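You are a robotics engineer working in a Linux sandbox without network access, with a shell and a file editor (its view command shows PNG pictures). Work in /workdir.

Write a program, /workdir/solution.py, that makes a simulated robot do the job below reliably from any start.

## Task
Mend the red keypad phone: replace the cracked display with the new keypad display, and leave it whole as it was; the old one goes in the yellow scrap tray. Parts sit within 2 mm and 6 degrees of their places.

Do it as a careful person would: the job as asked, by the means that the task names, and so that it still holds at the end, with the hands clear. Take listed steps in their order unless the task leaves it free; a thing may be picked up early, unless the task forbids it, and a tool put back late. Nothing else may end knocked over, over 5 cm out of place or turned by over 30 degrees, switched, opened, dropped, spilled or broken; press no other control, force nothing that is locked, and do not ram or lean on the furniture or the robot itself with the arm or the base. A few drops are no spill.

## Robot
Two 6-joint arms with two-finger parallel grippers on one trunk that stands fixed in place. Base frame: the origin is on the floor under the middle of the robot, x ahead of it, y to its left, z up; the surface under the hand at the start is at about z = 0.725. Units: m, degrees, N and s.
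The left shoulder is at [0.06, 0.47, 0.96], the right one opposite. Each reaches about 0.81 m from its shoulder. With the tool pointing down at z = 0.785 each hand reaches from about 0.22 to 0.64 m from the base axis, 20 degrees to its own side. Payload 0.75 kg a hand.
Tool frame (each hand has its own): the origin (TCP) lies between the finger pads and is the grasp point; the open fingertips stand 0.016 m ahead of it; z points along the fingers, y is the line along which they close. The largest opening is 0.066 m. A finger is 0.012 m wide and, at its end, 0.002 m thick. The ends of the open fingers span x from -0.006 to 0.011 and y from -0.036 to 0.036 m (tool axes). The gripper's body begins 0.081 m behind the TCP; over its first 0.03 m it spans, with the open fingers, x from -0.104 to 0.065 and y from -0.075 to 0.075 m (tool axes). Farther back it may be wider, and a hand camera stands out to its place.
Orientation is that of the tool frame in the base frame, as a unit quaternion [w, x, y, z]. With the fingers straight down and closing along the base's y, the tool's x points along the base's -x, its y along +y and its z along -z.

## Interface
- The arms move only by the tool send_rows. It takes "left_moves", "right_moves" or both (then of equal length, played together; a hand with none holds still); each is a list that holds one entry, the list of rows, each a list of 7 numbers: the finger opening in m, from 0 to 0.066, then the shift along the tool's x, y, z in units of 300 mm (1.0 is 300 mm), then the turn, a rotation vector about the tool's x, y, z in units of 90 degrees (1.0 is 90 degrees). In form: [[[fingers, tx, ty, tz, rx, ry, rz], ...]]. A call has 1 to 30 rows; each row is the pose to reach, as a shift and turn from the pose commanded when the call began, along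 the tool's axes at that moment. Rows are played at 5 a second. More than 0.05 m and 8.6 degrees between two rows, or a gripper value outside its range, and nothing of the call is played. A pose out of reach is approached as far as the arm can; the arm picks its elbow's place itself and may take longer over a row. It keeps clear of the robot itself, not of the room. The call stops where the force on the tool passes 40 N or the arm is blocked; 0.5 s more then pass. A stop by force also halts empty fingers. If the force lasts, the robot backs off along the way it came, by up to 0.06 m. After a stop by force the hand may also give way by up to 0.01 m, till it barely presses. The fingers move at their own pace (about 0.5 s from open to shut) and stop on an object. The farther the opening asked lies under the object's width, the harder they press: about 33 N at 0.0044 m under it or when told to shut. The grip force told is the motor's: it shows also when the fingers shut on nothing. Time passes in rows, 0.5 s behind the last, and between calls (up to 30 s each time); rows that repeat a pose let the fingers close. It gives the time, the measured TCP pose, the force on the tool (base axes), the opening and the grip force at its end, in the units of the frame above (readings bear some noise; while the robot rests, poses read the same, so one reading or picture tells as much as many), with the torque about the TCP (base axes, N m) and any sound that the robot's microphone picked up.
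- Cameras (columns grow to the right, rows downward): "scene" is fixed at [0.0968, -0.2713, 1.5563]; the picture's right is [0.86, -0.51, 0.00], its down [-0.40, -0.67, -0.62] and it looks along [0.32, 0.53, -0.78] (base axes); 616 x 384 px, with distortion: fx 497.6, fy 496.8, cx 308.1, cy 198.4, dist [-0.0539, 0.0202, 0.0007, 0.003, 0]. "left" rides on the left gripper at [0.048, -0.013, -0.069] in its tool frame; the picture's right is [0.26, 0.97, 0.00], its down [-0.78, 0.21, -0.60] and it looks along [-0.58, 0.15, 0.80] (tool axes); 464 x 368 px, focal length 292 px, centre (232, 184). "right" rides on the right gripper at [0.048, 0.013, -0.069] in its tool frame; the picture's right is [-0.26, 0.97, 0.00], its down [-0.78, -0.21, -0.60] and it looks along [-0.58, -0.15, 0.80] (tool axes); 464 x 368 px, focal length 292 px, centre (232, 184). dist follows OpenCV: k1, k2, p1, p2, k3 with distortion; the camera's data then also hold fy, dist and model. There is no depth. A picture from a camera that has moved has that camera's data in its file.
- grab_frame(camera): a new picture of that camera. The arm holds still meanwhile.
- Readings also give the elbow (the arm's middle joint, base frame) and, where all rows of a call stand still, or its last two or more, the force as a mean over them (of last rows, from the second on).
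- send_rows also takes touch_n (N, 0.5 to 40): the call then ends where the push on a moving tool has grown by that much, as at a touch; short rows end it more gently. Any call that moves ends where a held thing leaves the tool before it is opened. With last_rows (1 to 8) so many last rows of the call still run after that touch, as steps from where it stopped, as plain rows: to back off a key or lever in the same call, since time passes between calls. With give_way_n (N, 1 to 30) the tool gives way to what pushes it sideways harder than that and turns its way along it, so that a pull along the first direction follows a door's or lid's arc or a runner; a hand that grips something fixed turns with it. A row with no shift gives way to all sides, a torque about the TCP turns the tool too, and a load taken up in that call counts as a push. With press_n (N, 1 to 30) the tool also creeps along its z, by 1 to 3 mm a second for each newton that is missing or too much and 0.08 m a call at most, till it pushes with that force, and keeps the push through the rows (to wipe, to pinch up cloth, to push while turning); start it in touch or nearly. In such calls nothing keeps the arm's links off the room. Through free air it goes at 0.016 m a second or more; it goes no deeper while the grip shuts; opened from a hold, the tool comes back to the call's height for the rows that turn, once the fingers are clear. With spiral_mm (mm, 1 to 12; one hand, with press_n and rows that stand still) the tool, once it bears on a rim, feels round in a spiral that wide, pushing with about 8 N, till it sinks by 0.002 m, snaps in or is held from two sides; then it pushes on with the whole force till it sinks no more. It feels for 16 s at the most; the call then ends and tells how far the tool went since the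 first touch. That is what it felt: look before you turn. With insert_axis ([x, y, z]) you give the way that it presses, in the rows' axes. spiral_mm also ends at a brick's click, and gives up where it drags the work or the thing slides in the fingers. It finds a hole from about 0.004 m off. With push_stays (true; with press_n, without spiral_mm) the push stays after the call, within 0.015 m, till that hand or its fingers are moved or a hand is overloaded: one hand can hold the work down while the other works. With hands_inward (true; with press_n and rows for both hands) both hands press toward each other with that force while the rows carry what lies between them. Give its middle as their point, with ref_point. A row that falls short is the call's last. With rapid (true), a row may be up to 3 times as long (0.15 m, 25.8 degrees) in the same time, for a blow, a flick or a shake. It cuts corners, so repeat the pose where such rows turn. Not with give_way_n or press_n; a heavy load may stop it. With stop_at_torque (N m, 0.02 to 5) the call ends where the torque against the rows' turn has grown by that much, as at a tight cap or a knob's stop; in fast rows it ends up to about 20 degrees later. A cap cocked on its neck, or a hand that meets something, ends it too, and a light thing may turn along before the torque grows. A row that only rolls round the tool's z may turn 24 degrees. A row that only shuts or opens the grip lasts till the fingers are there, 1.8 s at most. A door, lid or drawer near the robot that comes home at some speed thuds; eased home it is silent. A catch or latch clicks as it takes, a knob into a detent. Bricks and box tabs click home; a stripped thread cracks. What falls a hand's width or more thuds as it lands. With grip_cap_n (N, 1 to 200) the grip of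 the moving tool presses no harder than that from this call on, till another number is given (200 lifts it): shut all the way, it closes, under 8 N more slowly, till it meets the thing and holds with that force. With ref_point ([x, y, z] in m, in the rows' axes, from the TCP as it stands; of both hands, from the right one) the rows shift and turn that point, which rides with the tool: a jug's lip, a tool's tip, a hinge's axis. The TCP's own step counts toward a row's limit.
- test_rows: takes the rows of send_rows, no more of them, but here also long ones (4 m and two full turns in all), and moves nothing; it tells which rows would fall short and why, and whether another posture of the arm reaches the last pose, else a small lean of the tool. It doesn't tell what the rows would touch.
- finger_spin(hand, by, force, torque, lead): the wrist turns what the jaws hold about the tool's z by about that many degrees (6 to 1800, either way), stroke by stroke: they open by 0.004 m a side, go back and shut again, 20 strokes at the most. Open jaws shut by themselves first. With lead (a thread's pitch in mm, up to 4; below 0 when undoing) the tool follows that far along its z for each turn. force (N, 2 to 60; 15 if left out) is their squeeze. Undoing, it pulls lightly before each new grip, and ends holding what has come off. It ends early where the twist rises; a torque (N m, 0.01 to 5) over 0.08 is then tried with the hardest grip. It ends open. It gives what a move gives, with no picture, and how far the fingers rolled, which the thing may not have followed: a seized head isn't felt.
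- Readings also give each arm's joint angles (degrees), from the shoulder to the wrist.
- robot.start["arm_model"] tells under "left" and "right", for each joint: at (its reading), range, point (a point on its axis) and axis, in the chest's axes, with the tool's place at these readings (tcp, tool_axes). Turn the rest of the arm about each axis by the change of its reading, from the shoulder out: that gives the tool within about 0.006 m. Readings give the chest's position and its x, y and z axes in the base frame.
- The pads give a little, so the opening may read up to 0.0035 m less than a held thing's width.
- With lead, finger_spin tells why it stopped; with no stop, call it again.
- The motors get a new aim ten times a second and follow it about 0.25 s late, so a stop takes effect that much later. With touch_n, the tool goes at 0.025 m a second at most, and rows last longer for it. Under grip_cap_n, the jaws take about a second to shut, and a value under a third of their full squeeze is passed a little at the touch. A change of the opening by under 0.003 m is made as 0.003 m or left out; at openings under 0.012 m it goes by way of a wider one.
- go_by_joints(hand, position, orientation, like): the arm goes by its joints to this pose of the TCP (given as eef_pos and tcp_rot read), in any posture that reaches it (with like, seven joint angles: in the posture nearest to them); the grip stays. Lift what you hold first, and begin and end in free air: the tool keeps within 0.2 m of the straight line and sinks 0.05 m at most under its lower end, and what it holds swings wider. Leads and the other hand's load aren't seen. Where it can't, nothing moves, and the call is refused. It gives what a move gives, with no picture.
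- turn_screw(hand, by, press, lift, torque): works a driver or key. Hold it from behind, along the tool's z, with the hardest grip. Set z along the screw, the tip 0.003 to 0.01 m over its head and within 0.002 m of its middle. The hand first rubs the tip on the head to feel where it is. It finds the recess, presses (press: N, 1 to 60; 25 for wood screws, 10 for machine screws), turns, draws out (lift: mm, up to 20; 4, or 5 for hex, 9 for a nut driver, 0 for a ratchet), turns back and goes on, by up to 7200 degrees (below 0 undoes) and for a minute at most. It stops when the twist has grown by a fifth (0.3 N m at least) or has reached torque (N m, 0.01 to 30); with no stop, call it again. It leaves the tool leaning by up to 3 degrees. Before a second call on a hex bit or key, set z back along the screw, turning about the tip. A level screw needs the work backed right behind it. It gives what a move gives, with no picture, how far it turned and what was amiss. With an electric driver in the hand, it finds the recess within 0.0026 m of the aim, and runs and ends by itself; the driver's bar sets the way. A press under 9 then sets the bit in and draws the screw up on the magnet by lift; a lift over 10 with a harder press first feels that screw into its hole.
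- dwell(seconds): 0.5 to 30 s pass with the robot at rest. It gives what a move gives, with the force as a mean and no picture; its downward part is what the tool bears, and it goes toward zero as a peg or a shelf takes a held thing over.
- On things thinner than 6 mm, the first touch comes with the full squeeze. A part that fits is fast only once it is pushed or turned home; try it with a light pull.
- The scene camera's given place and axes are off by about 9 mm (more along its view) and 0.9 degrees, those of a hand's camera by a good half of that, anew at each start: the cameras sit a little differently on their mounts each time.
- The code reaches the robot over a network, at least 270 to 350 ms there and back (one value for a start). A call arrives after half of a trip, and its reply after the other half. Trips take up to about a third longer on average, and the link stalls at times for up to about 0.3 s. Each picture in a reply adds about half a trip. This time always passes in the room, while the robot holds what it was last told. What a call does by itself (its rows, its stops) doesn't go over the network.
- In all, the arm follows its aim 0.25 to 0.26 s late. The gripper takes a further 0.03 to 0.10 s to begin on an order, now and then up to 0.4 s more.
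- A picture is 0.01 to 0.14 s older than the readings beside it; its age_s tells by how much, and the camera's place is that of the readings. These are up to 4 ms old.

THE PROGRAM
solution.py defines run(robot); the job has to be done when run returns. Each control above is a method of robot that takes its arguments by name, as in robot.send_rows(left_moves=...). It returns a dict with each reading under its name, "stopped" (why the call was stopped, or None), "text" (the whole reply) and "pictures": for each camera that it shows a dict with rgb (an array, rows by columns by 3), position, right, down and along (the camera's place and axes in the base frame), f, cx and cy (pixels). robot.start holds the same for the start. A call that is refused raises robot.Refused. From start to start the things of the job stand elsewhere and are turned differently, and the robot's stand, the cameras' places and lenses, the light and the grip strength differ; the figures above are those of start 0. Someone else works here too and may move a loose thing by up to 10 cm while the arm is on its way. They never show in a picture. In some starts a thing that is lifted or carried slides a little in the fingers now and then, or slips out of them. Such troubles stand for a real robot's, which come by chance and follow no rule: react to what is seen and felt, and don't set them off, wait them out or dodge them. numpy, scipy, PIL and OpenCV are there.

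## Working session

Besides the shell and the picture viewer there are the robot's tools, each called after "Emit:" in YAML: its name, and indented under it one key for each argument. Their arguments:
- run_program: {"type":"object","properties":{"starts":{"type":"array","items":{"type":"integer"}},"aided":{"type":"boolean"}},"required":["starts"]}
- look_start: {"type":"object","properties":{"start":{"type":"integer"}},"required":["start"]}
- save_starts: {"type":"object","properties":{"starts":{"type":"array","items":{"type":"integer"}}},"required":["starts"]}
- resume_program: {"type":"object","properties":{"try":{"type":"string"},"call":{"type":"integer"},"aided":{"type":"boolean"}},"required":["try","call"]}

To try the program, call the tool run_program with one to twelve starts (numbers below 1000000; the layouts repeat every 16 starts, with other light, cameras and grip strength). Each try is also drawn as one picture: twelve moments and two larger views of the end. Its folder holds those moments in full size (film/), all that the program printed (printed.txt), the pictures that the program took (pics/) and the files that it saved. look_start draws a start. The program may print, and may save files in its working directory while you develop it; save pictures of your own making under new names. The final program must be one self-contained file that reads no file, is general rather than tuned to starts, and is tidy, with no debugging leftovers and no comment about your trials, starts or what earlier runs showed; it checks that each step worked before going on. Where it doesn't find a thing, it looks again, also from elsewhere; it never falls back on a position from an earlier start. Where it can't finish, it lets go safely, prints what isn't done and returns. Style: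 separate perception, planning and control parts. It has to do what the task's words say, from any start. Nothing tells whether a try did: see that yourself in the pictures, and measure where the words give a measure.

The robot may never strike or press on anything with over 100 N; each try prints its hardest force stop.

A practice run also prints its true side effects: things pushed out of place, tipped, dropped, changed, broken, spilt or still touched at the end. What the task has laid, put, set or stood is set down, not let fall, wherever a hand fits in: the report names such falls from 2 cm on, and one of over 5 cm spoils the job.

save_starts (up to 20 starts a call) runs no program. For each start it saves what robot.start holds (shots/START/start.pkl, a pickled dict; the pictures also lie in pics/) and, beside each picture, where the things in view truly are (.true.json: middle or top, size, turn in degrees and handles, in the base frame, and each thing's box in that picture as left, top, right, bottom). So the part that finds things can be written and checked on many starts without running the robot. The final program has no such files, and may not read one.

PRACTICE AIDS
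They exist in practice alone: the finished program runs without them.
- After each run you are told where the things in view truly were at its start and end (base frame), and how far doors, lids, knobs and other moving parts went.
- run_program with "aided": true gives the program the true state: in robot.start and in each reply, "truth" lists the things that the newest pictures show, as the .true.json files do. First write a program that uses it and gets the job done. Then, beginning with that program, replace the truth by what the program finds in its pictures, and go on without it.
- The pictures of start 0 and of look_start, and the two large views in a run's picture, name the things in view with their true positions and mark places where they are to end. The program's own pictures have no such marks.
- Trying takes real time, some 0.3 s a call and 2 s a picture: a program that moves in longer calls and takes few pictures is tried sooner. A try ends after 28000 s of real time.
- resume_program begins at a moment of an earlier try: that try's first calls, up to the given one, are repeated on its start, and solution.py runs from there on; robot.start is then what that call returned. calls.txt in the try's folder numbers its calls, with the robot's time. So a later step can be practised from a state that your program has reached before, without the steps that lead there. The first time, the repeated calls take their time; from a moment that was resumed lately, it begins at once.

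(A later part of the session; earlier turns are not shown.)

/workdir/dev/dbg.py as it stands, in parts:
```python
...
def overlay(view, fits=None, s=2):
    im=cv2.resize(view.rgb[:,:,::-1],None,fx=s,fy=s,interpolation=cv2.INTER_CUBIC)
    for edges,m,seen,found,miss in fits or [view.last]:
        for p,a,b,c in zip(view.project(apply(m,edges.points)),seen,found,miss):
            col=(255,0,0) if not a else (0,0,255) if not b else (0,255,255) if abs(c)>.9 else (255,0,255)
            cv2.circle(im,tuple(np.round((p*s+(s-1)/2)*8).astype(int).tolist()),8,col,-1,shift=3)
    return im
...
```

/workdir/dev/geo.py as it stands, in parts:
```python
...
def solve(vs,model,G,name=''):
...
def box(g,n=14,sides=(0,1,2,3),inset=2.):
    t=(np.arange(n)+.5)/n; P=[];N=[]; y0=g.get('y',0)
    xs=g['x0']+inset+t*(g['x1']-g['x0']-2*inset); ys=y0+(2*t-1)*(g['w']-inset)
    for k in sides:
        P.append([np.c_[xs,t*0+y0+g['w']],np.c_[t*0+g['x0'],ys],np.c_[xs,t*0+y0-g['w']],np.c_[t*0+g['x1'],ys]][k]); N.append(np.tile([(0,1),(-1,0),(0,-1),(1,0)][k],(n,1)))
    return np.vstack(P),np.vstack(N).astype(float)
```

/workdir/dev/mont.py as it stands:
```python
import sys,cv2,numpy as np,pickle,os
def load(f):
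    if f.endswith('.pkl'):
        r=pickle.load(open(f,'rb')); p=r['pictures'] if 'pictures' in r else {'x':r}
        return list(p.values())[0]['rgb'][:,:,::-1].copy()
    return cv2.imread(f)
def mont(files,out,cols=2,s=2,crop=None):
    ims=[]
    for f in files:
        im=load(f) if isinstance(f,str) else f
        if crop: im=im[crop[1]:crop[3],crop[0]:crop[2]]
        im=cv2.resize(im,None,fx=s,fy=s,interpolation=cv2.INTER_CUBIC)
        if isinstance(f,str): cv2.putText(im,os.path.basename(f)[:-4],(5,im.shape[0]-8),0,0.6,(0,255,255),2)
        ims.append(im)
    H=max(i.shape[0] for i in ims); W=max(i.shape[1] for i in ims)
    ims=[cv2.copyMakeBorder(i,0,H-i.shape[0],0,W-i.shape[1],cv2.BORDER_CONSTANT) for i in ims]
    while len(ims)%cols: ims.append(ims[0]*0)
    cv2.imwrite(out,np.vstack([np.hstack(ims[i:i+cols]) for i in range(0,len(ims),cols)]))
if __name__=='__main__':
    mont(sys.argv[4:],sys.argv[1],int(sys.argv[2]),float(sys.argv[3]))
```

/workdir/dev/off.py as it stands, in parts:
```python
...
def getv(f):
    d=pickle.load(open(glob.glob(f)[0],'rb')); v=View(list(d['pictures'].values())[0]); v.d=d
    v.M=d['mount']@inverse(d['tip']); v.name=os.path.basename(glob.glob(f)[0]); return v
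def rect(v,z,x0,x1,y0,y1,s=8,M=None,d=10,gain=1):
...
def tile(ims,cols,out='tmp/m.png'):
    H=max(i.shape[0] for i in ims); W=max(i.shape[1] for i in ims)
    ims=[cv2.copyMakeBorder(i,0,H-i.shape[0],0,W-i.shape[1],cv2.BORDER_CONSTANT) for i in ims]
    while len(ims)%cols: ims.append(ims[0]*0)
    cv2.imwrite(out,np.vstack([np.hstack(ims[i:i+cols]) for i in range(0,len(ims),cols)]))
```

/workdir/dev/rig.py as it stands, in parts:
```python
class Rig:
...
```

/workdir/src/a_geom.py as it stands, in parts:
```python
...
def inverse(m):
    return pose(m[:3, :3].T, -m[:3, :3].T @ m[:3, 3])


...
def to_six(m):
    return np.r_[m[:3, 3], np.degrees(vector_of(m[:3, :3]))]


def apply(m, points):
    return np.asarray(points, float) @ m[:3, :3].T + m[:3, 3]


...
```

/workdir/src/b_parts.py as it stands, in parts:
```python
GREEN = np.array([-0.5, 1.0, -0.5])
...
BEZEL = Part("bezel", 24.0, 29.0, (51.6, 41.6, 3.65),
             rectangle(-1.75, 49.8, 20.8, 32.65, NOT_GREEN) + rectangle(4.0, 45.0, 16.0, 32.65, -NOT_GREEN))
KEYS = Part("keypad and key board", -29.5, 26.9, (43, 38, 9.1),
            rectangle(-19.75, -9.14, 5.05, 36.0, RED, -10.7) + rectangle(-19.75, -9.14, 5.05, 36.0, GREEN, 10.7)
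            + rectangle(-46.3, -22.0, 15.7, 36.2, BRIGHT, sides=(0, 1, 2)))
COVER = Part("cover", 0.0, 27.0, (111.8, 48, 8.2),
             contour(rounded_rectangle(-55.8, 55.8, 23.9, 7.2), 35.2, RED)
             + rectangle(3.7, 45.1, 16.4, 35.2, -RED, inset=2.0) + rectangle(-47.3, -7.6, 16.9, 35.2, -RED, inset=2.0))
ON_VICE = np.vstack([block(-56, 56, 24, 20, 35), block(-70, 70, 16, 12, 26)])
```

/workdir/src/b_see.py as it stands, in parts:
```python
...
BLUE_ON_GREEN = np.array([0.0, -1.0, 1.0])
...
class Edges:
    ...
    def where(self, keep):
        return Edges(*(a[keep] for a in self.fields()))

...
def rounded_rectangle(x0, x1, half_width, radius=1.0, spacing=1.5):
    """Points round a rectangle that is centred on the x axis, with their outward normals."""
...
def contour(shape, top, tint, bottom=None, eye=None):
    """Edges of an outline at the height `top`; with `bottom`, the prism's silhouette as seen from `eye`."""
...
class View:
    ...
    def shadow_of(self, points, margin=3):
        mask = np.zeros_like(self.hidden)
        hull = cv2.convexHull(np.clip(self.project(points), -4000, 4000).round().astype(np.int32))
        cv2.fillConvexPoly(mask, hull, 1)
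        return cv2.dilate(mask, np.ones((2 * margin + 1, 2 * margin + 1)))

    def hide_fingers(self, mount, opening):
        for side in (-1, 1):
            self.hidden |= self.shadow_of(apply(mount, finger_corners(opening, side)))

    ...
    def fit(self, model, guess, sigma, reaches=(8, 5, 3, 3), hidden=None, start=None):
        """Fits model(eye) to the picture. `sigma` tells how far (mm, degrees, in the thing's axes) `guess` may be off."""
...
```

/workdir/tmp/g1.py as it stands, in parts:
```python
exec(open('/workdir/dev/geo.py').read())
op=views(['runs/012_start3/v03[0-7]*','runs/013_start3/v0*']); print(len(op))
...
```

Emit:
resume_program:
  try: "017_start3"
  call: 239
  aided: true

```text
start 3: the program ran to its end; ended at 390 s after 44 calls; force stops 0; side effects: kp display is still touched; picture: runs/024_start3/film.png
truly, at the start (base frame, m): new keypad display middle [0.367, 0.075, 0.738], turned -90.0 degrees; grey keypad middle [0.342, 0.17, 0.763], turned -90.0 degrees; keypad phone body middle [0.37, 0.17, 0.753], turned -90.0 degrees; steel display bezel middle [0.391, 0.17, 0.76], turned -90.0 degrees; red front cover middle [0.37, 0.17, 0.76], turned -90.0 degrees; cracked display middle [0.391, 0.17, 0.758], turned -90.0 degrees; scrap top [0.345, -0.014, 0.733], turned -102.0 degrees; yellow scrap tray middle [0.345, -0.014, 0.74], turned -102.0 degrees; phone vice middle [0.37, 0.17, 0.742], turned -90.0 degrees; green repair mat middle [0.37, 0.17, 0.73], turned -90.0 degrees; spare battery middle [0.55, 0.265, 0.727], turned -84.0 degrees; charger switch middle [0.525, -0.15, 0.747], turned to -12.0 degrees (shut -12.0, open 12.0); red screwdriver middle [0.57, 0.013, 0.732], turned -86.0 degrees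; stand rest middle [0.653, 0.592, 0.764], turned to 0.0 degrees (shut -15.0, open 30.0); battery charger middle [0.57, -0.12, 0.737], turned -90.0 degrees; spare battery middle [0.562, 0.18, 0.727], turned -93.0 degrees
truly, at the end (base frame, m): new keypad display middle [0.392, 0.169, 0.769], turned -90.0 degrees; white key board middle [0.421, 0.27, 0.739], turned -90.0 degrees; grey keypad middle [0.421, 0.27, 0.743], turned -89.0 degrees; keypad phone body middle [0.37, 0.17, 0.753], turned -90.0 degrees; steel display bezel middle [0.315, 0.269, 0.731], turned -90.0 degrees; red front cover middle [0.416, 0.356, 0.733], turned -90.0 degrees; cracked display middle [0.347, -0.015, 0.735], turned -90.0 degrees; phone vice middle [0.37, 0.17, 0.742], turned -90.0 degrees; green repair mat middle [0.37, 0.17, 0.73], turned -90.0 degrees; spare battery middle [0.562, 0.18, 0.727], turned -93.0 degrees; yellow scrap tray middle [0.345, -0.014, 0.74], turned -102.0 degrees; spare battery middle [0.55, 0.265, 0.727], turned -84.0 degrees; spare battery middle [0.574, 0.095, 0.727], turned -88.0 degrees; red screwdriver middle [0.57, 0.013, 0.732], turned -86.0 degrees; yellow cleaning sponge middle [0.665, 0.215, 0.733]; battery charger middle [0.57, -0.12, 0.737], turned -90.0 degrees
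truly, parts that move: charger switch turns from -12 (shut) to 12 (open) degrees: -12 at the start, -12 to -12 on the way, -12 at the end; stand rest turns from -15 (shut) to 30 (open) degrees: 0 at the start, 0 to 0 on the way, 0 at the end
```

```bash
cd /workdir && d=$(ls -d runs/* | tail -1); echo $d; cat $d/log.txt
```

```text
runs/024_start3
v301_ off [ 0.72 -0.56 21.88  1.29  0.48 -0.03] grasp [ -0.04   0.04   2.09  -1.12 -12.28  -0.04] dpred [-0.02 -0.11 -0.13] 1.00 77 / 1.00 102 F [-0.5  0.8 -1.4]
v302_ off [-0.33  0.06  9.85  0.21  0.16 -0.  ] grasp [ -0.05   0.03   2.03  -1.41 -12.21   0.02] dpred [ 0.01 -0.16  0.24] 1.00 71 / 1.00 102 F [-1.1 -0.2  0. ]
TRIAL 0 0 0
v303_hover off [-1.92  1.33  5.65  0.33  3.07  0.09] grasp [ -0.05   0.02   2.01  -1.5  -12.12   0.03] dpred [ 0.46 -0.23  0.12] 1.00 69 / 1.00 102 F [-0.1  0.8 -1.6]
v304_pushed off [ 0.95 -0.31  1.07 -0.07  2.73  0.04] grasp [ -0.06   0.02   1.99  -1.45 -11.75   0.02] dpred [-0.39  0.23 -0.07] 1.00 69 / 1.00 101 F [-5.1  2.9  6. ]
      far/near z -0.03 2.17
v305_flat off [ 0.88  0.22  0.94  0.17 -0.22 -0.09] grasp [ -0.06   0.03   1.99  -1.49 -11.74   0.05] dpred [-0.26  0.08 -0.08] 1.00 67 / 1.00 101 F [-2.6  3.8  6.4]
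      far/near z 1.03 0.85
TRIAL 0 1.0 0
v306_hover off [-2.81  1.45  6.49  0.11  3.02 -0.14] grasp [ -0.06   0.02   1.97  -1.5  -11.75   0.05] dpred [-0.36 -0.31 -0.07] 1.00 68 / 1.00 101 F [-1.2  0.3  0.7]
v307_pushed off [ 1.01  0.2   1.07 -0.05  2.86 -0.16] grasp [ -0.06   0.02   1.98  -1.48 -11.65   0.04] dpred [0.07 0.44 0.1 ] 1.00 67 / 1.00 101 F [-3.3  2.   4.4]
      far/near z -0.08 2.22
v308_flat off [ 1.5   0.4   1.09 -0.33 -0.65  0.33] grasp [ -0.07   0.03   1.96  -1.46 -11.31   0.04] dpred [-0.24  0.73  0.17] 1.00 68 / 1.00 101 F [-2.8  1.6  8.8]
      far/near z 1.35 0.83
TRIAL 0 -1.0 0
v309_hover off [-2.88 -0.11  5.96  0.07  3.26  0.25] grasp [ -0.07   0.02   1.95  -1.52 -11.29   0.04] dpred [-0.23  0.62 -0.14] 1.00 69 / 1.00 101 F [-1.2  0.9 -0.7]
v310_pushed off [ 0.95  0.18  0.81  0.1   2.13 -0.07] grasp [ -0.07   0.02   1.9   -1.53 -10.53   0.03] dpred [-0.03 -0.19  0.2 ] 1.00 67 / 1.00 101 F [-3.7  1.1  3.5]
      far/near z -0.04 1.66
v311_flat off [ 1.16 -0.14  0.85 -0.04 -0.14 -0.19] grasp [ -0.08   0.02   1.88  -1.57 -10.32   0.02] dpred [-0.08  0.04  0.26] 1.00 68 / 1.00 101 F [-5.4  4.5 11.1]
      far/near z 0.90 0.79
TRIAL 0 0 0.8
v312_hover off [0.56 1.04 6.59 0.03 2.77 0.87] grasp [ -0.08   0.02   1.87  -1.6  -10.32   0.03] dpred [ 0.54 -0.02  0.27] 1.00 70 / 1.00 101 F [-1.   0.3 -0.6]
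v313_pushed off [ 1.06 -0.    1.03 -0.06  2.79  0.41] grasp [ -0.08   0.02   1.85  -1.57 -10.     0.02] dpred [-0.49 -0.02 -0.06] 1.00 68 / 1.00 101 F [-4.7  3.1  6.3]
      far/near z -0.09 2.15
v314_flat off [ 0.87 -0.2   0.74  0.15  0.24  0.61] grasp [-0.08  0.02  1.86 -1.53 -9.94  0.02] dpred [-0.65  0.12  0.05] 1.00 68 / 1.00 101 F [-3.7  3.7  9.3]
      far/near z 0.64 0.83
TRIAL 0 0.5 -0.8
v315_hover off [-1.17  1.02  7.25 -0.04  3.11 -0.5 ] grasp [-0.08  0.02  1.85 -1.58 -9.96  0.03] dpred [-0.72 -0.14 -0.03] 1.00 68 / 1.00 101 F [-0.7 -0.1 -1.1]
v316_pushed off [ 0.76 -0.12  0.86  0.03  2.37 -0.84] grasp [-0.09  0.01  1.81 -1.63 -9.33  0.04] dpred [-0.06  0.26  0.07] 1.00 67 / 1.00 100 F [-5.2  4.4  6.9]
      far/near z -0.09 1.82
v317_flat off [ 1.13 -0.05  1.09 -0.11 -0.53 -0.9 ] grasp [-0.09  0.02  1.78 -1.65 -9.1   0.02] dpred [-0.4   0.38  0.04] 1.00 68 / 1.00 101 F [-3.9  3.   7.1]
      far/near z 1.30 0.88
```

```bash
cd /workdir
cat > tmp/p1.py <<'EOF'
exec(open('/workdir/dev/off.py').read())
jobs=[(COVER,'runs/010_start3/v003*'),(COVER,'runs/010_start3/v004*'),(KEYS,'runs/016_start3/v102*'),(KEYS,'runs/016_start3/v103*'),(BEZEL,'runs/016_start3/v123*'),(BEZEL,'runs/016_start3/v124*')]
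ims=[]
for P,f in jobs:
    v=getv(f); v.hide_fingers(v.d['mount'],v.d['opening'])
    p=v.fit(P.edges,v.M@P.seat,(2,2,2,3,3,2),(8,5,3,3)); f1=v.last
    hid=v.shadow_of(apply(p.pose,P.corners))|v.shadow_of(apply(v.M,ON_VICE))
    m=v.fit(vice_edges,v.M,(2,2,2,.5,.5,.5),(6,4,3,3),hidden=hid)
    print(v.name,to_six(inverse(P.seat)@inverse(m.pose)@p.pose),p.share,p.seen,p.spread,m.seen,m.spread)
    ims.append(overlay(v,[f1,v.last],1.5 if 0 else 2)[0:620,150:780])
tile(ims,3)
EOF
python3 tmp/p1.py
```

```text
v003_.pkl [ 0.04 -0.05  0.14  0.04  0.08  0.02] 1.0 336 [0.08 0.07 0.2  0.61 0.23 0.08] 126 [0.33 0.08 0.22 0.38 0.26 0.1 ]
v004_pre.pkl [ 0.09 -0.06  0.16  0.04  0.04  0.02] 1.0 327 [0.07 0.05 0.15 0.46 0.18 0.08] 107 [0.35 0.08 0.19 0.37 0.22 0.1 ]
v102_.pkl [ 0.09 -0.04 -0.09  0.24  0.06 -0.06] 0.9207920792079208 93 [0.21 0.22 0.41 1.34 1.07 0.3 ] 62 [0.37 0.11 0.27 0.41 0.42 0.24]
v103_pre.pkl [-0.05 -0.13 -0.2  -0.05  0.15  0.02] 0.9108910891089109 92 [0.19 0.19 0.34 1.25 0.95 0.28] 59 [0.38 0.11 0.24 0.41 0.41 0.24]
v123_.pkl [ 0.23 -0.06 -0.12  0.85  0.72 -0.15] 0.515748031496063 131 [0.09 0.07 0.28 0.97 0.63 0.21] 96 [0.69 0.08 0.21 0.4  0.22 0.1 ]
v124_pre.pkl [ 0.43 -0.12 -0.1   0.88  0.65 -0.16] 0.515748031496063 131 [0.09 0.06 0.24 0.92 0.56 0.2 ] 91 [0.74 0.09 0.19 0.42 0.2  0.1 ]
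```

View /workdir/tmp/m.png

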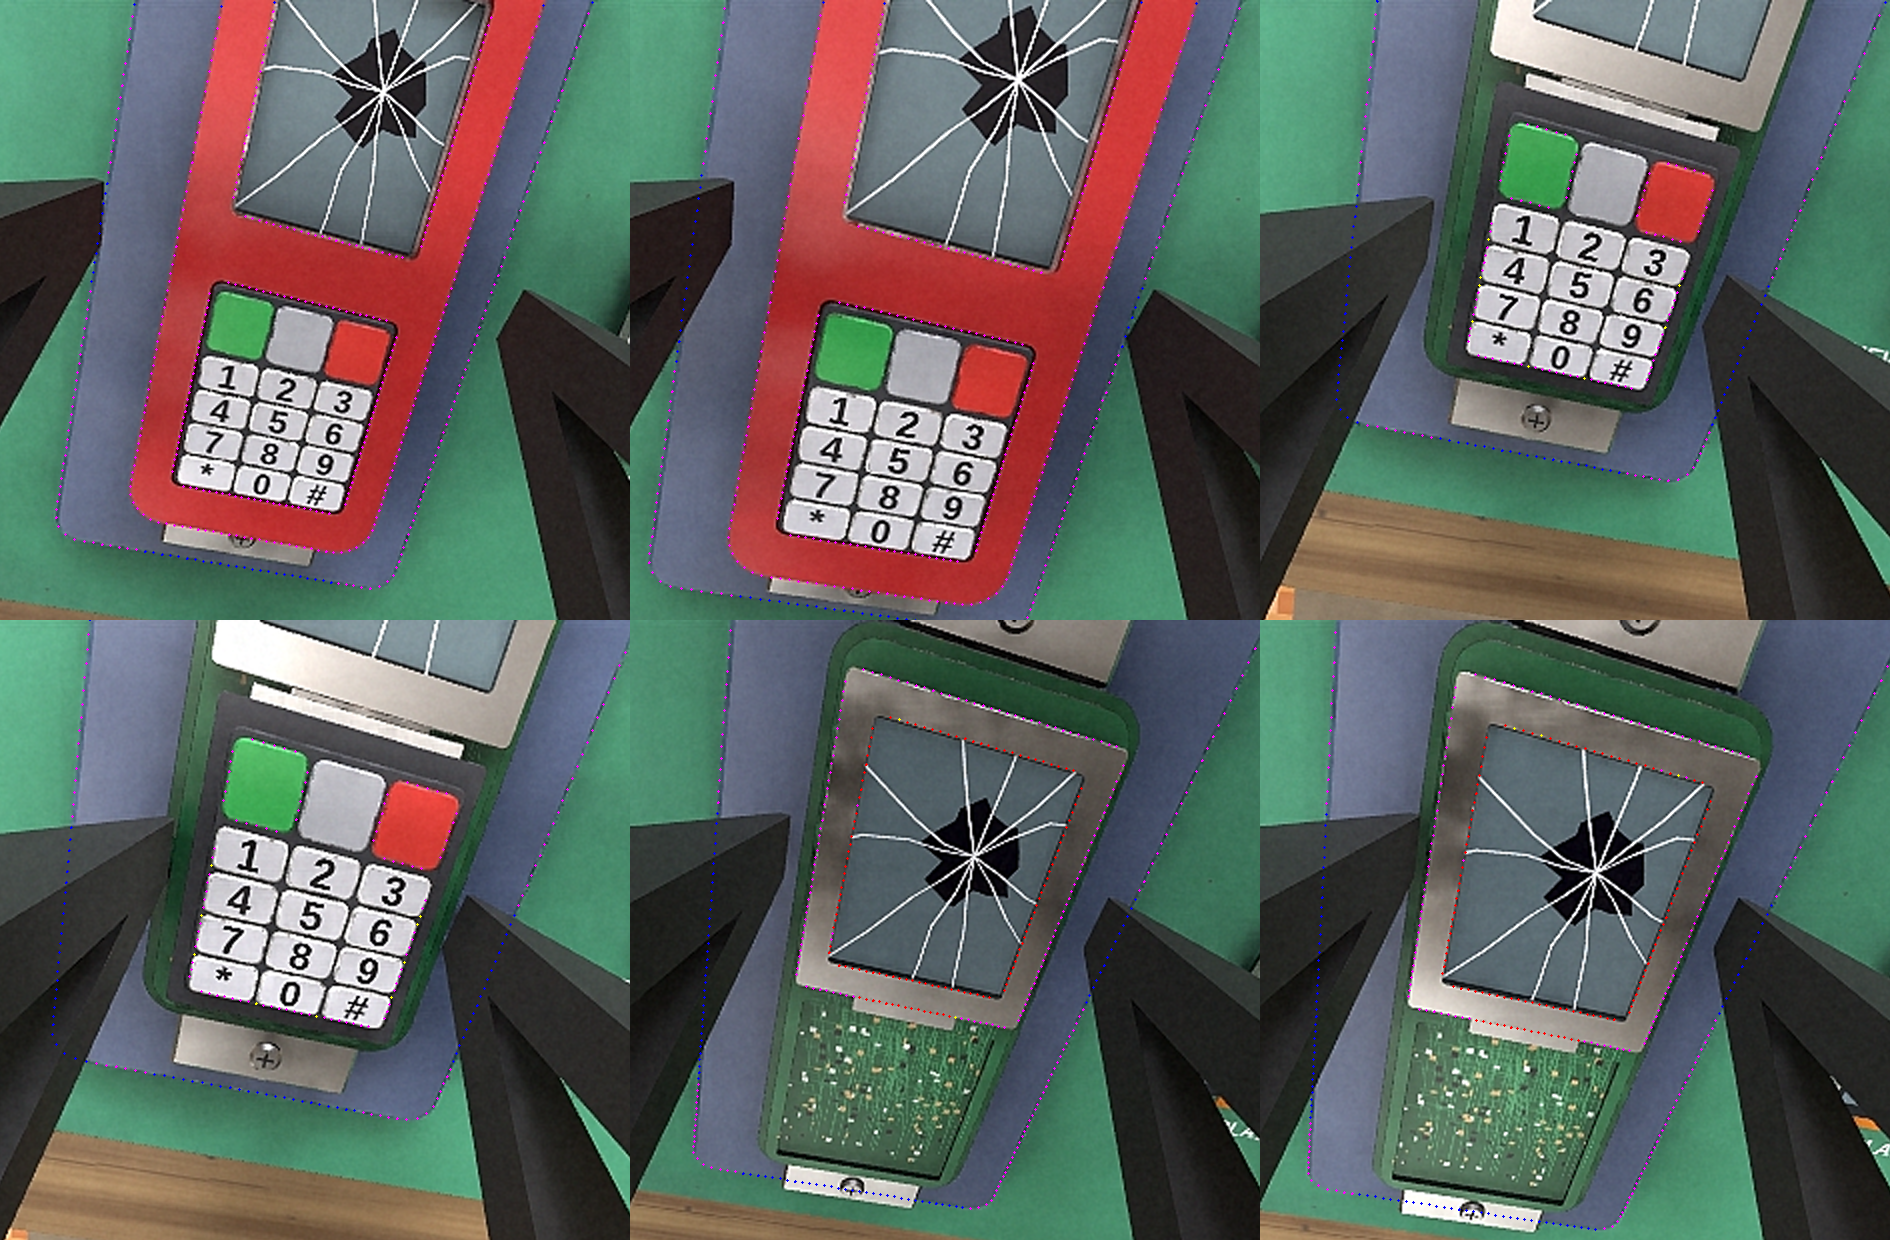

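```bash
cd /workdir && cat dev/geo.py; ls tmp/*.py; cat > tmp/p2.py <<'EOF'
exec(open('/workdir/dev/off.py').read())
ims=[]
for f in ('runs/017_start3/v213*','runs/017_start3/v215*','runs/017_start3/v216*','runs/017_start3/v217*','runs/017_start3/v218*'):
    v=getv(f); ims.append(rect(v,26,-85,85,-45,45,5))
tile(ims,5)
EOF
python3 tmp/p2.py
```

```text
exec(open('/workdir/dev/off.py').read())
def refit(v):
    v.hide_fingers(v.d['mount'],v.d['opening'])
    box=np.array([(x,y,z) for x,y,zs in [(56,24,(20,36)),(-56,24,(20,36)),(56,-24,(20,36)),(-56,-24,(20,36)),(70,16,(12,26)),(-70,16,(12,26)),(70,-16,(12,26)),(-70,-16,(12,26))] for z in zs])
    m=v.fit(vice_edges,v.M,(1,1,1,.3,.3,.3),(4,3,3),hidden=v.shadow_of(apply(v.M,box))); v.M=m.pose; v.m=m
    return v
def views(pat): 
    vs=[refit(getv(f)) for p in pat for f in sorted(glob.glob(p))]
    return [v for v in vs if v.m.seen>70 and v.m.spread[:3].max()<.45]
def solve(vs,model,G,name=''):
    keys=list(G); x=np.array([G[k] for k in keys],float)
    for reach in (5,3,3,2):
        data=[]
        for v in vs:
            eye=inverse(v.M)[:3,3]; e=model(dict(zip(keys,x)),eye)
            t,n,seen,found=v.search(e.moved(v.M),reach,v.hidden); data.append((v,eye,t,n,found,seen))
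        n0=[len(d[2]) for d in data]
        def res(x):
            out=[]
            for v,eye,t,n,found,_ in data:
                p=model(dict(zip(keys,x)),eye).points
                out.append((((v.project(apply(v.M,p))-t)*n).sum(1))[found])
            return np.concatenate(out)
        for _ in range(5):
            r=res(x); J=np.array([(res(x+1e-4*e)-r)/1e-4 for e in np.eye(len(x))]).T; w=1/(1+(r/.3)**2)
            H=J.T@(J*w[:,None])+1e-2*np.eye(len(x)); x=x-np.linalg.solve(H,J.T@(w*r))
    print(name,{k:round(a,2) for k,a in zip(keys,x)},'sd',np.sqrt(np.diag(np.linalg.inv(H)))*.3,'med',round(np.median(np.abs(r)),2),'found %.2f'%(len(r)/sum(d[5].sum() for d in data)))
def box(g,n=14,sides=(0,1,2,3),inset=2.):
    t=(np.arange(n)+.5)/n; P=[];N=[]; y0=g.get('y',0)
    xs=g['x0']+inset+t*(g['x1']-g['x0']-2*inset); ys=y0+(2*t-1)*(g['w']-inset)
    for k in sides:
        P.append([np.c_[xs,t*0+y0+g['w']],np.c_[t*0+g['x0'],ys],np.c_[xs,t*0+y0-g['w']],np.c_[t*0+g['x1'],ys]][k]); N.append(np.tile([(0,1),(-1,0),(0,-1),(1,0)][k],(n,1)))
    return np.vstack(P),np.vstack(N).astype(float)
tmp/ba1.py
tmp/f1.py
tmp/f2.py
tmp/f3.py
tmp/g1.py
tmp/j1.py
tmp/j2.py
tmp/k.py
tmp/k2.py
tmp/k3.py
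tmp/p1.py
tmp/r1.py
tmp/tab.py
```

View /workdir/tmp/m.png

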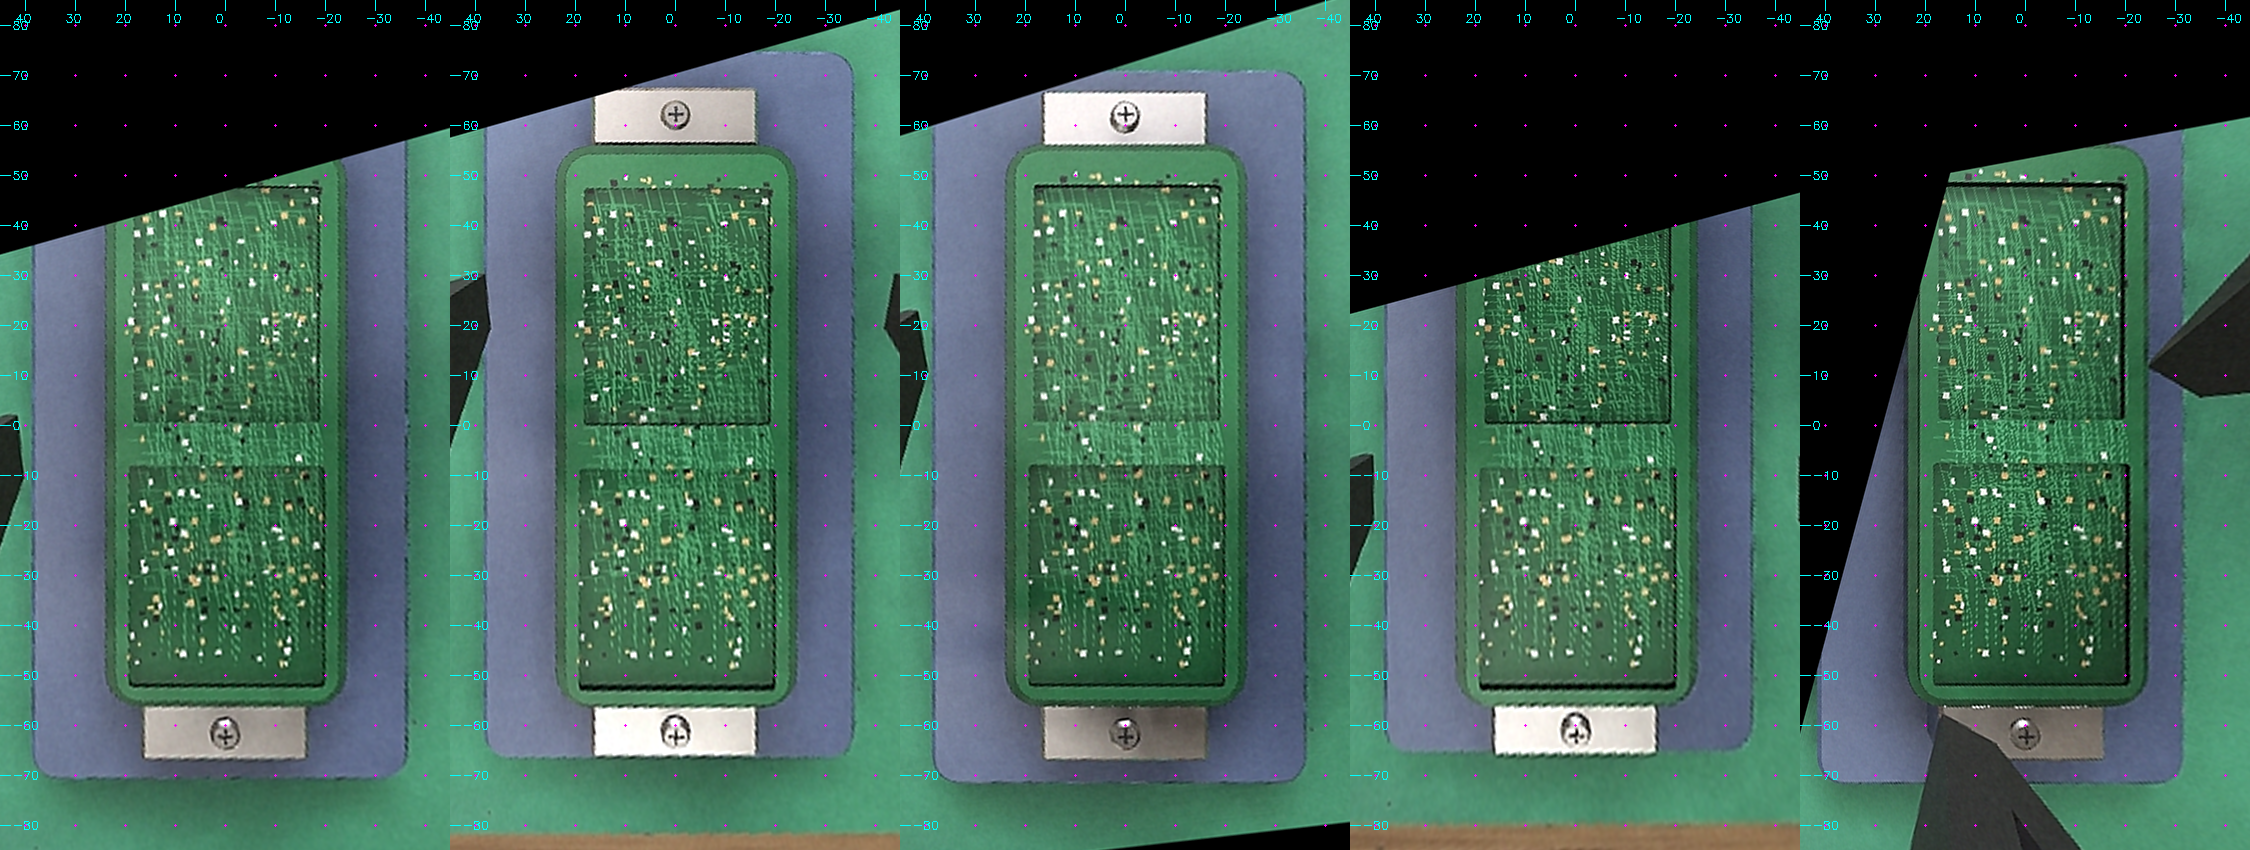

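```bash
cd /workdir && cat > tmp/p3.py <<'EOF'
exec(open('/workdir/dev/geo.py').read())
WARM=np.array([1.,0,-1.])
vs=[getv(f) for p in ['runs/017_start3/v21[3-9]*.pkl','runs/017_start3/v22[0-2]*.pkl','runs/016_start3/v13[3-9]*.pkl','runs/016_start3/v14[0-2]*.pkl','runs/016_start3/v11[2-9]*.pkl'] for f in sorted(glob.glob(p))]
def clear_of(points,eye,lo,hi):
    d=eye-points; a=(np.array(lo)-points)/(d+1e-9); b=(np.array(hi)-points)/(d+1e-9)
    return np.maximum(np.minimum(a,b).max(1),0)>np.maximum(a,b).min(1)
def rr(x,w,r):
    p,n=rounded_rectangle(-60,60,25,6.5,2.)
    c=p-6.5*n; c=c/np.array([53.5,18.5])*np.array([x-r,w-r]); return c+r*n,n
def model(g,eye,keep=[None]):
    V=contour(rr(g['vx'],g['vw'],6.3),g['vz'],BLUE_ON_GREEN,0.,eye)
    V0=contour(rr(80,42,6.3),11.5,BLUE_ON_GREEN,0.,eye)
    V=V.where(clear_of(V0.points,eye,(-58,-26,19),(58,26,36))&clear_of(V0.points,eye,(-69,-18,12),(69,18,28)))
    b=rr(g['bx'],g['bw'],g['br']); B=contour(b,g['bz'],GREEN,g['bb'],eye); b0=rr(56,24,7.)
    B=B.where(np.abs(b0[0][:,1])>18)
    J=None
    for s in (1,-1):
        e=box(dict(x0=57.5,x1=g['jx'],w=g['jw']),8,(0,2,3),1.); E=contour((e[0]*(s,1),e[1]*(s,1)),g['jz'],WARM)
        E=E.where(((eye[:2]-E.points[:,:2]*0-np.array(box(dict(x0=57.5,x1=67,w=16),8,(0,2,3),1.)[0])*(s,1))*E.outward[:,:2]).sum(1)<0)
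        J=E if J is None else J+E
    return V+B+J
G=dict(vx=79.8,vw=41.85,vz=11.5,bx=56,bw=24,br=7,bz=27,bb=20,jx=67,jw=16.2,jz=26.5)
import io,contextlib,re
for v in vs: v.hide_fingers(v.d['mount'],v.d['opening'])
for it in range(8):
    for v in vs:
        m=v.fit(lambda e:model(G,e),v.M,(2,2,2,1,1,1),(5,3,3)); v.M=m.pose; v.m=m
    buf=io.StringIO()
    with contextlib.redirect_stdout(buf): solve([v for v in vs if v.m.seen>80],model,G)
    s=buf.getvalue(); G2=eval(s[s.index('{'):s.index('}')+1].replace('np.float64','')); G={k:G[k]+(G2[k]-G[k])*(1.3) for k in G}; G['vw']=41.85
    print(G2,s[s.index('}'):].strip() if it==7 else '')
for v in vs[:10]: print(v.name,v.m.seen,'%.2f'%v.m.share,v.m.spread)
ims=[]
for v in (vs[0],vs[2],vs[5],vs[8]):
    v.fit(lambda e:model(G,e),v.M,(2,2,2,1,1,1),(3,)); ims.append(overlay(v))
tile(ims,2)
EOF
python3 tmp/p3.py
```

```text
{'vx': 79.85, 'vw': 41.91, 'vz': 11.58, 'bx': 55.68, 'bw': 23.9, 'br': 7.13, 'bz': 27.1, 'bb': 19.85, 'jx': 68.33, 'jw': 16.96, 'jz': 23.75} 
{'vx': 79.9, 'vw': 41.89, 'vz': 11.54, 'bx': 55.56, 'bw': 23.88, 'br': 7.04, 'bz': 27.08, 'bb': 19.96, 'jx': 68.51, 'jw': 17.03, 'jz': 23.31} 
{'vx': 79.91, 'vw': 41.88, 'vz': 11.5, 'bx': 55.54, 'bw': 23.87, 'br': 7.0, 'bz': 27.07, 'bb': 19.97, 'jx': 68.46, 'jw': 17.01, 'jz': 23.37} 
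{'vx': 79.91, 'vw': 41.88, 'vz': 11.48, 'bx': 55.52, 'bw': 23.86, 'br': 6.99, 'bz': 27.07, 'bb': 19.96, 'jx': 68.45, 'jw': 17.01, 'jz': 23.35} 
{'vx': 79.91, 'vw': 41.87, 'vz': 11.46, 'bx': 55.5, 'bw': 23.85, 'br': 6.99, 'bz': 27.06, 'bb': 19.98, 'jx': 68.43, 'jw': 17.01, 'jz': 23.35} 
{'vx': 79.9, 'vw': 41.87, 'vz': 11.44, 'bx': 55.48, 'bw': 23.85, 'br': 6.97, 'bz': 27.05, 'bb': 20.03, 'jx': 68.41, 'jw': 17.0, 'jz': 23.35} 
{'vx': 79.89, 'vw': 41.87, 'vz': 11.42, 'bx': 55.47, 'bw': 23.85, 'br': 6.96, 'bz': 27.04, 'bb': 20.06, 'jx': 68.39, 'jw': 17.0, 'jz': 23.34} 
{'vx': 79.88, 'vw': 41.87, 'vz': 11.41, 'bx': 55.45, 'bw': 23.84, 'br': 6.95, 'bz': 27.03, 'bb': 20.08, 'jx': 68.38, 'jw': 17.0, 'jz': 23.34} } sd [0.02 0.01 0.03 0.03 0.01 0.07 0.02 0.05 0.03 0.01 0.04] med 0.09 found 0.98
v213_empty.pkl 251 1.00 [0.23 0.08 0.21 0.22 0.28 0.09]
v214_empty.pkl 178 1.00 [0.22 0.1  0.25 0.22 0.33 0.13]
v215_empty.pkl 278 0.99 [0.14 0.06 0.14 0.19 0.18 0.06]
v216_empty.pkl 312 1.00 [0.13 0.06 0.12 0.19 0.2  0.06]
v217_empty.pkl 210 1.00 [0.38 0.08 0.2  0.21 0.3  0.1 ]
v218_empty.pkl 124 0.87 [0.32 0.28 0.35 0.54 0.42 0.23]
v219_empty.pkl 68 0.57 [0.19 0.41 0.36 0.85 0.34 0.33]
v220_empty.pkl 67 0.71 [0.28 0.34 0.33 0.57 0.39 0.36]
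v221_empty.pkl 149 0.88 [0.19 0.29 0.36 0.59 0.31 0.13]
v222_empty.pkl 252 1.00 [0.22 0.08 0.2  0.22 0.28 0.08]
```

View /workdir/tmp/m.png

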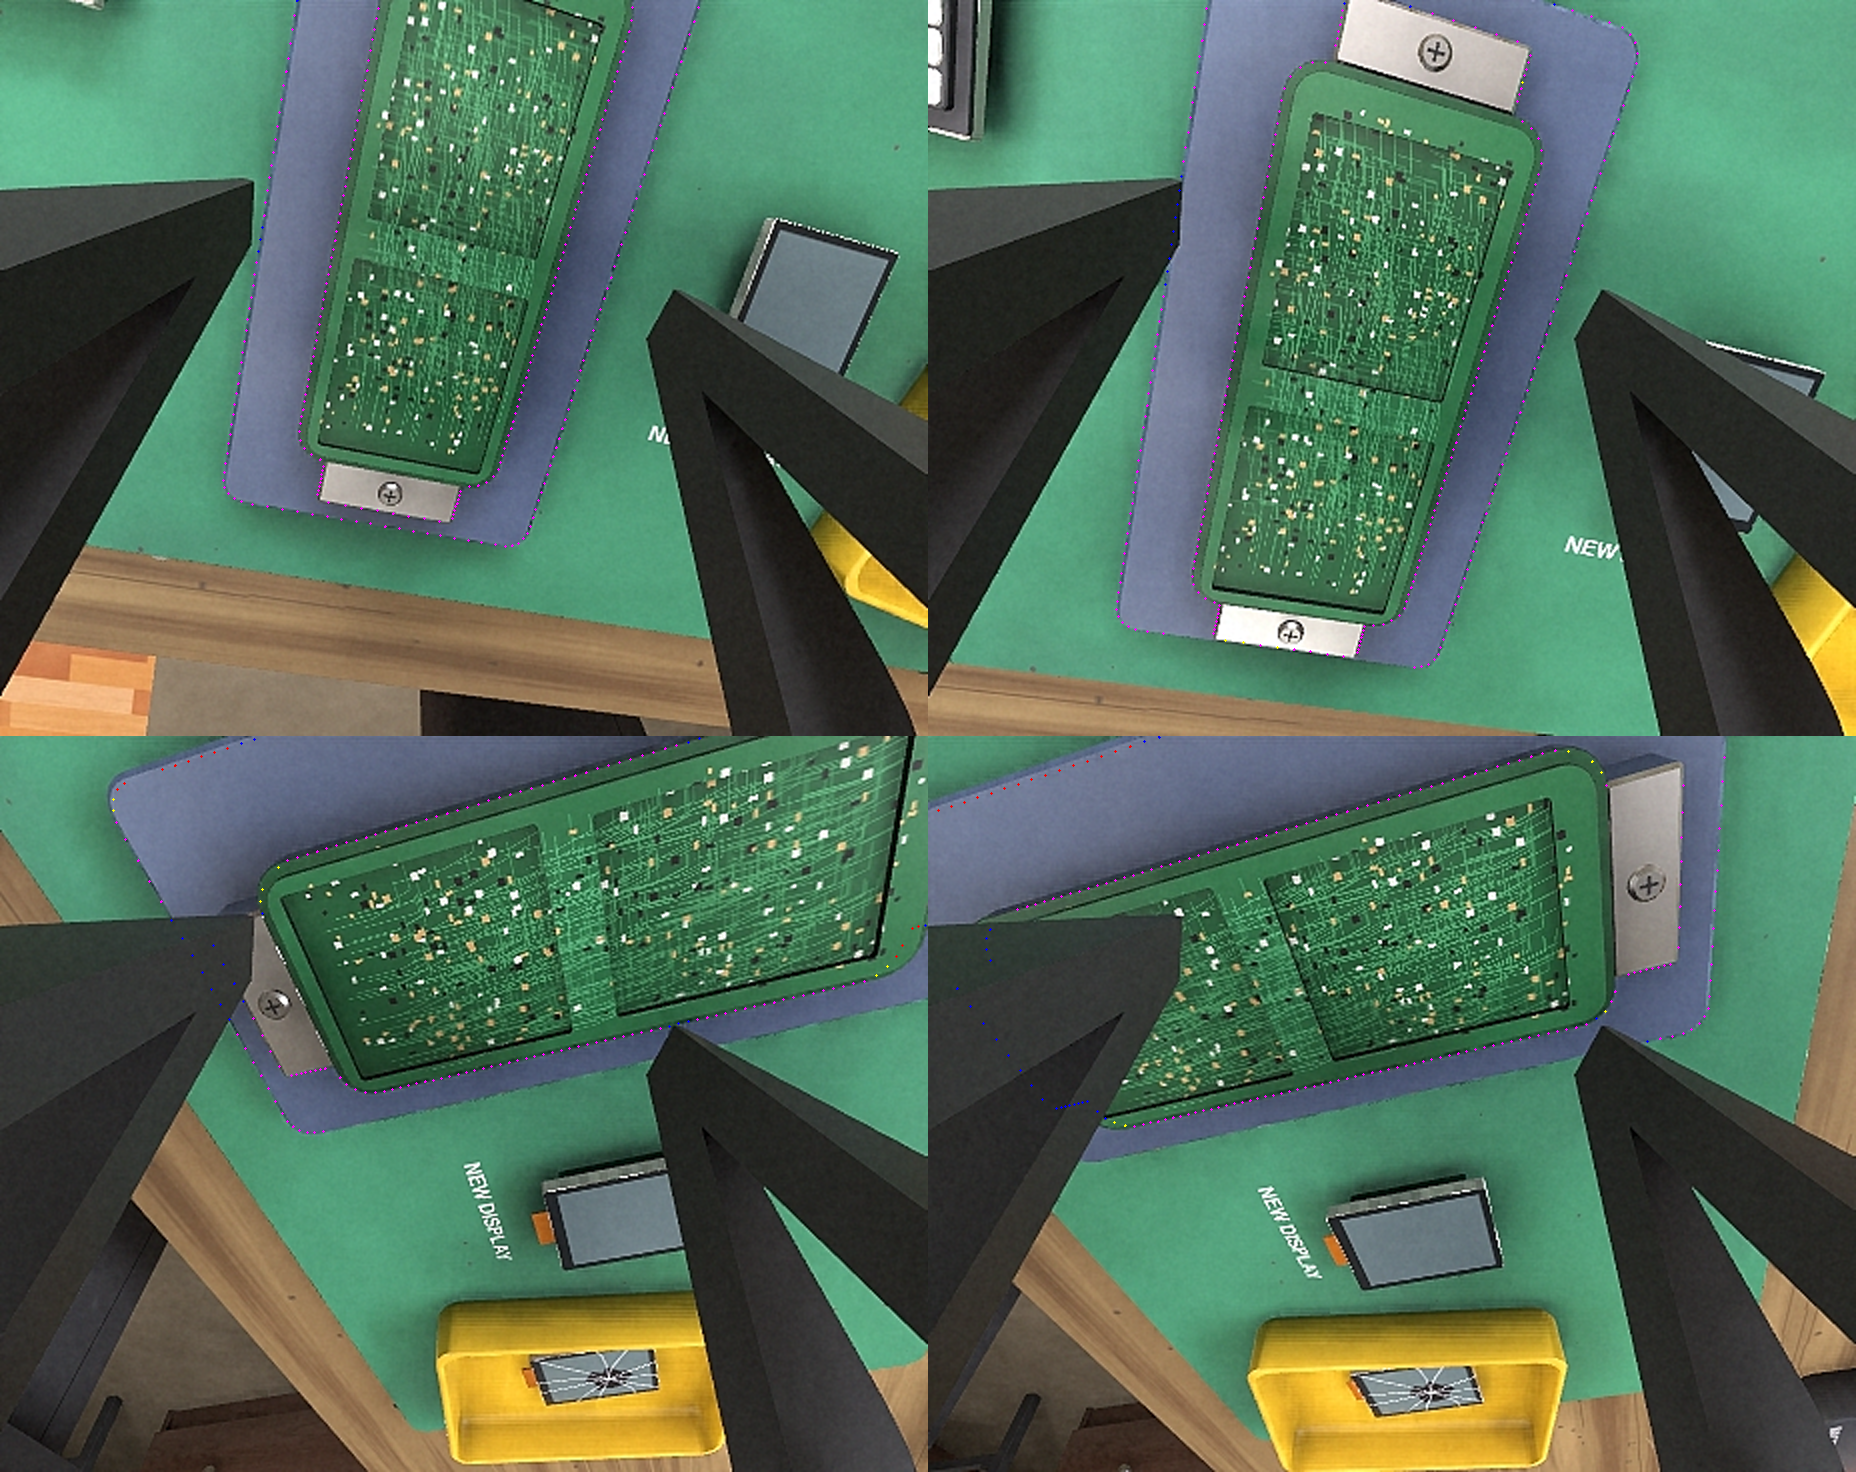

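```bash
cd /workdir
python3 dev/mont.py tmp/m.png 4 0.75 $(for i in 0 1 2 3 4 5 6 7 8 9 10 11 12 13 14 15; do ls shots/$i/pics/*scene.png; done); python3 - <<'EOF'
import pickle,numpy as np
np.set_printoptions(precision=3,suppress=True,linewidth=160)
s=pickle.load(open('/workdir/shots/4/start.pkl','rb'))
print(s.keys()); print({k:v for k,v in s['pictures']['scene'].items() if k!='rgb'}); print({k:v for k,v in s['pictures']['left'].items() if k!='rgb'})
for h in ('left','right'):
    m=s['arm_model'][h]; print(h,np.array(m['at']),np.array(m['range']).T,np.array(m['axis']).T,sep='\n')
for i in range(16):
    s=pickle.load(open(f'/workdir/shots/{i}/start.pkl','rb')); print(i,s['left_eef_pos'],s['right_eef_pos'],s['chest position'],s['pictures']['scene']['position'])
EOF
```

```text
dict_keys(['stopped', 'text', 'time_s', 'left_eef_pos', 'left_tcp_rot', 'left_ft_force', 'left_moment', 'left_opening', 'left_grip_force', 'left_joint angles', 'left_elbow', 'right_eef_pos', 'right_tcp_rot', 'right_ft_force', 'right_moment', 'right_opening', 'right_grip_force', 'right_joint angles', 'right_elbow', 'chest position', 'chest axes', 'pictures', 'arm_model'])
{'position': array([0.274, 0.579, 1.514]), 'right': array([-0.983, -0.183,  0.   ]), 'down': array([-0.136,  0.733, -0.666]), 'along': array([ 0.122, -0.655, -0.746]), 'f': 497.6, 'cx': 308.1, 'cy': 198.4, 'fy': 496.8, 'dist': array([-0.054,  0.02 ,  0.001,  0.003,  0.   ]), 'model': 'radial', 'age_s': 0.084}
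{'position': array([0.294, 0.074, 1.076]), 'right': array([-0.251,  0.968,  0.021]), 'down': array([0.785, 0.191, 0.589]), 'along': array([ 0.566,  0.165, -0.808]), 'f': 291.6, 'cx': 232.0, 'cy': 184.0, 'age_s': 0.078}
left
[53.52 24.47  0.   66.09  0.1  90.83 53.25]
[[-175. -104.    0.    2. -175. -105. -175.]
 [ 175.   70.    0.  178.  175.  126.  175.]]
[[ 0.     0.804  0.     0.804 -0.595  0.804  0.016]
 [ 0.     0.595  0.     0.595  0.804  0.595 -0.018]
 [-1.     0.     0.     0.     0.01  -0.002  1.   ]]
right
[33.72 14.68  0.   81.88  0.06 84.61 33.43]
[[-175. -104.    0.    2. -175. -105. -175.]
 [ 175.   70.    0.  178.  175.  126.  175.]]
[[ 0.    -0.555  0.    -0.555  0.826 -0.555 -0.018]
 [ 0.     0.832  0.     0.832  0.551  0.832 -0.01 ]
 [ 1.     0.     0.     0.    -0.114  0.001 -1.   ]]
0 [0.3917, 0.3592, 0.997] [0.3508, -0.013, 0.9788] [0.0001, -0.0001, 0.96] [ 0.097 -0.271  1.556]
1 [0.3727, 0.1888, 1.0003] [0.3751, -0.1825, 0.9679] [-0.0002, -0.0001, 0.9599] [0.126 0.686 1.307]
2 [0.2734, 0.0953, 1.0631] [0.3238, -0.1405, 1.0272] [0.0001, -0.0001, 0.9601] [0.327 0.636 1.478]
3 [0.3944, 0.4142, 1.0636] [0.2869, -0.025, 1.0488] [-0.0001, -0.0, 0.96] [0.243 0.784 1.461]
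4 [0.3413, 0.089, 1.0058] [0.4157, -0.2324, 1.0012] [-0.0, 0.0002, 0.9599] [0.274 0.579 1.514]
5 [0.3972, 0.2466, 1.0371] [0.3401, -0.0917, 0.9768] [0.0, 0.0001, 0.9601] [0.339 0.736 1.475]
6 [0.3836, 0.1629, 0.9755] [0.3299, -0.1247, 1.0231] [0.0002, -0.0002, 0.9601] [0.043 1.077 1.483]
7 [0.3992, 0.4011, 1.0265] [0.2851, -0.0408, 1.057] [-0.0, -0.0001, 0.9598] [0.275 0.824 1.429]
8 [0.3384, 0.1001, 1.028] [0.3992, -0.2459, 0.9711] [0.0001, 0.0001, 0.9599] [0.251 0.695 1.317]
9 [0.3348, 0.1136, 1.0442] [0.3879, -0.2317, 0.987] [-0.0, 0.0001, 0.96] [0.32  0.513 1.53 ]
10 [0.4066, 0.2916, 1.0211] [0.2808, -0.0634, 0.9399] [0.0, 0.0001, 0.96] [ 0.104 -0.415  1.882]
11 [0.4345, 0.3384, 1.0307] [0.3439, -0.0721, 0.9987] [0.0, -0.0002, 0.96] [0.177 0.736 1.399]
12 [0.446, 0.3318, 1.0014] [0.3462, -0.0621, 0.9929] [0.0001, 0.0001, 0.96] [-0.153 -0.44   1.757]
13 [0.339, 0.0996, 0.9779] [0.4365, -0.3297, 1.008] [-0.0, -0.0001, 0.9601] [-0.265  0.738  1.53 ]
14 [0.3548, 0.2209, 1.051] [0.3201, -0.1485, 1.0301] [0.0001, 0.0, 0.9601] [0.121 0.634 1.389]
15 [0.271, 0.1031, 1.0661] [0.3219, -0.1453, 1.0398] [0.0001, -0.0, 0.9601] [0.309 0.753 1.34 ]
```

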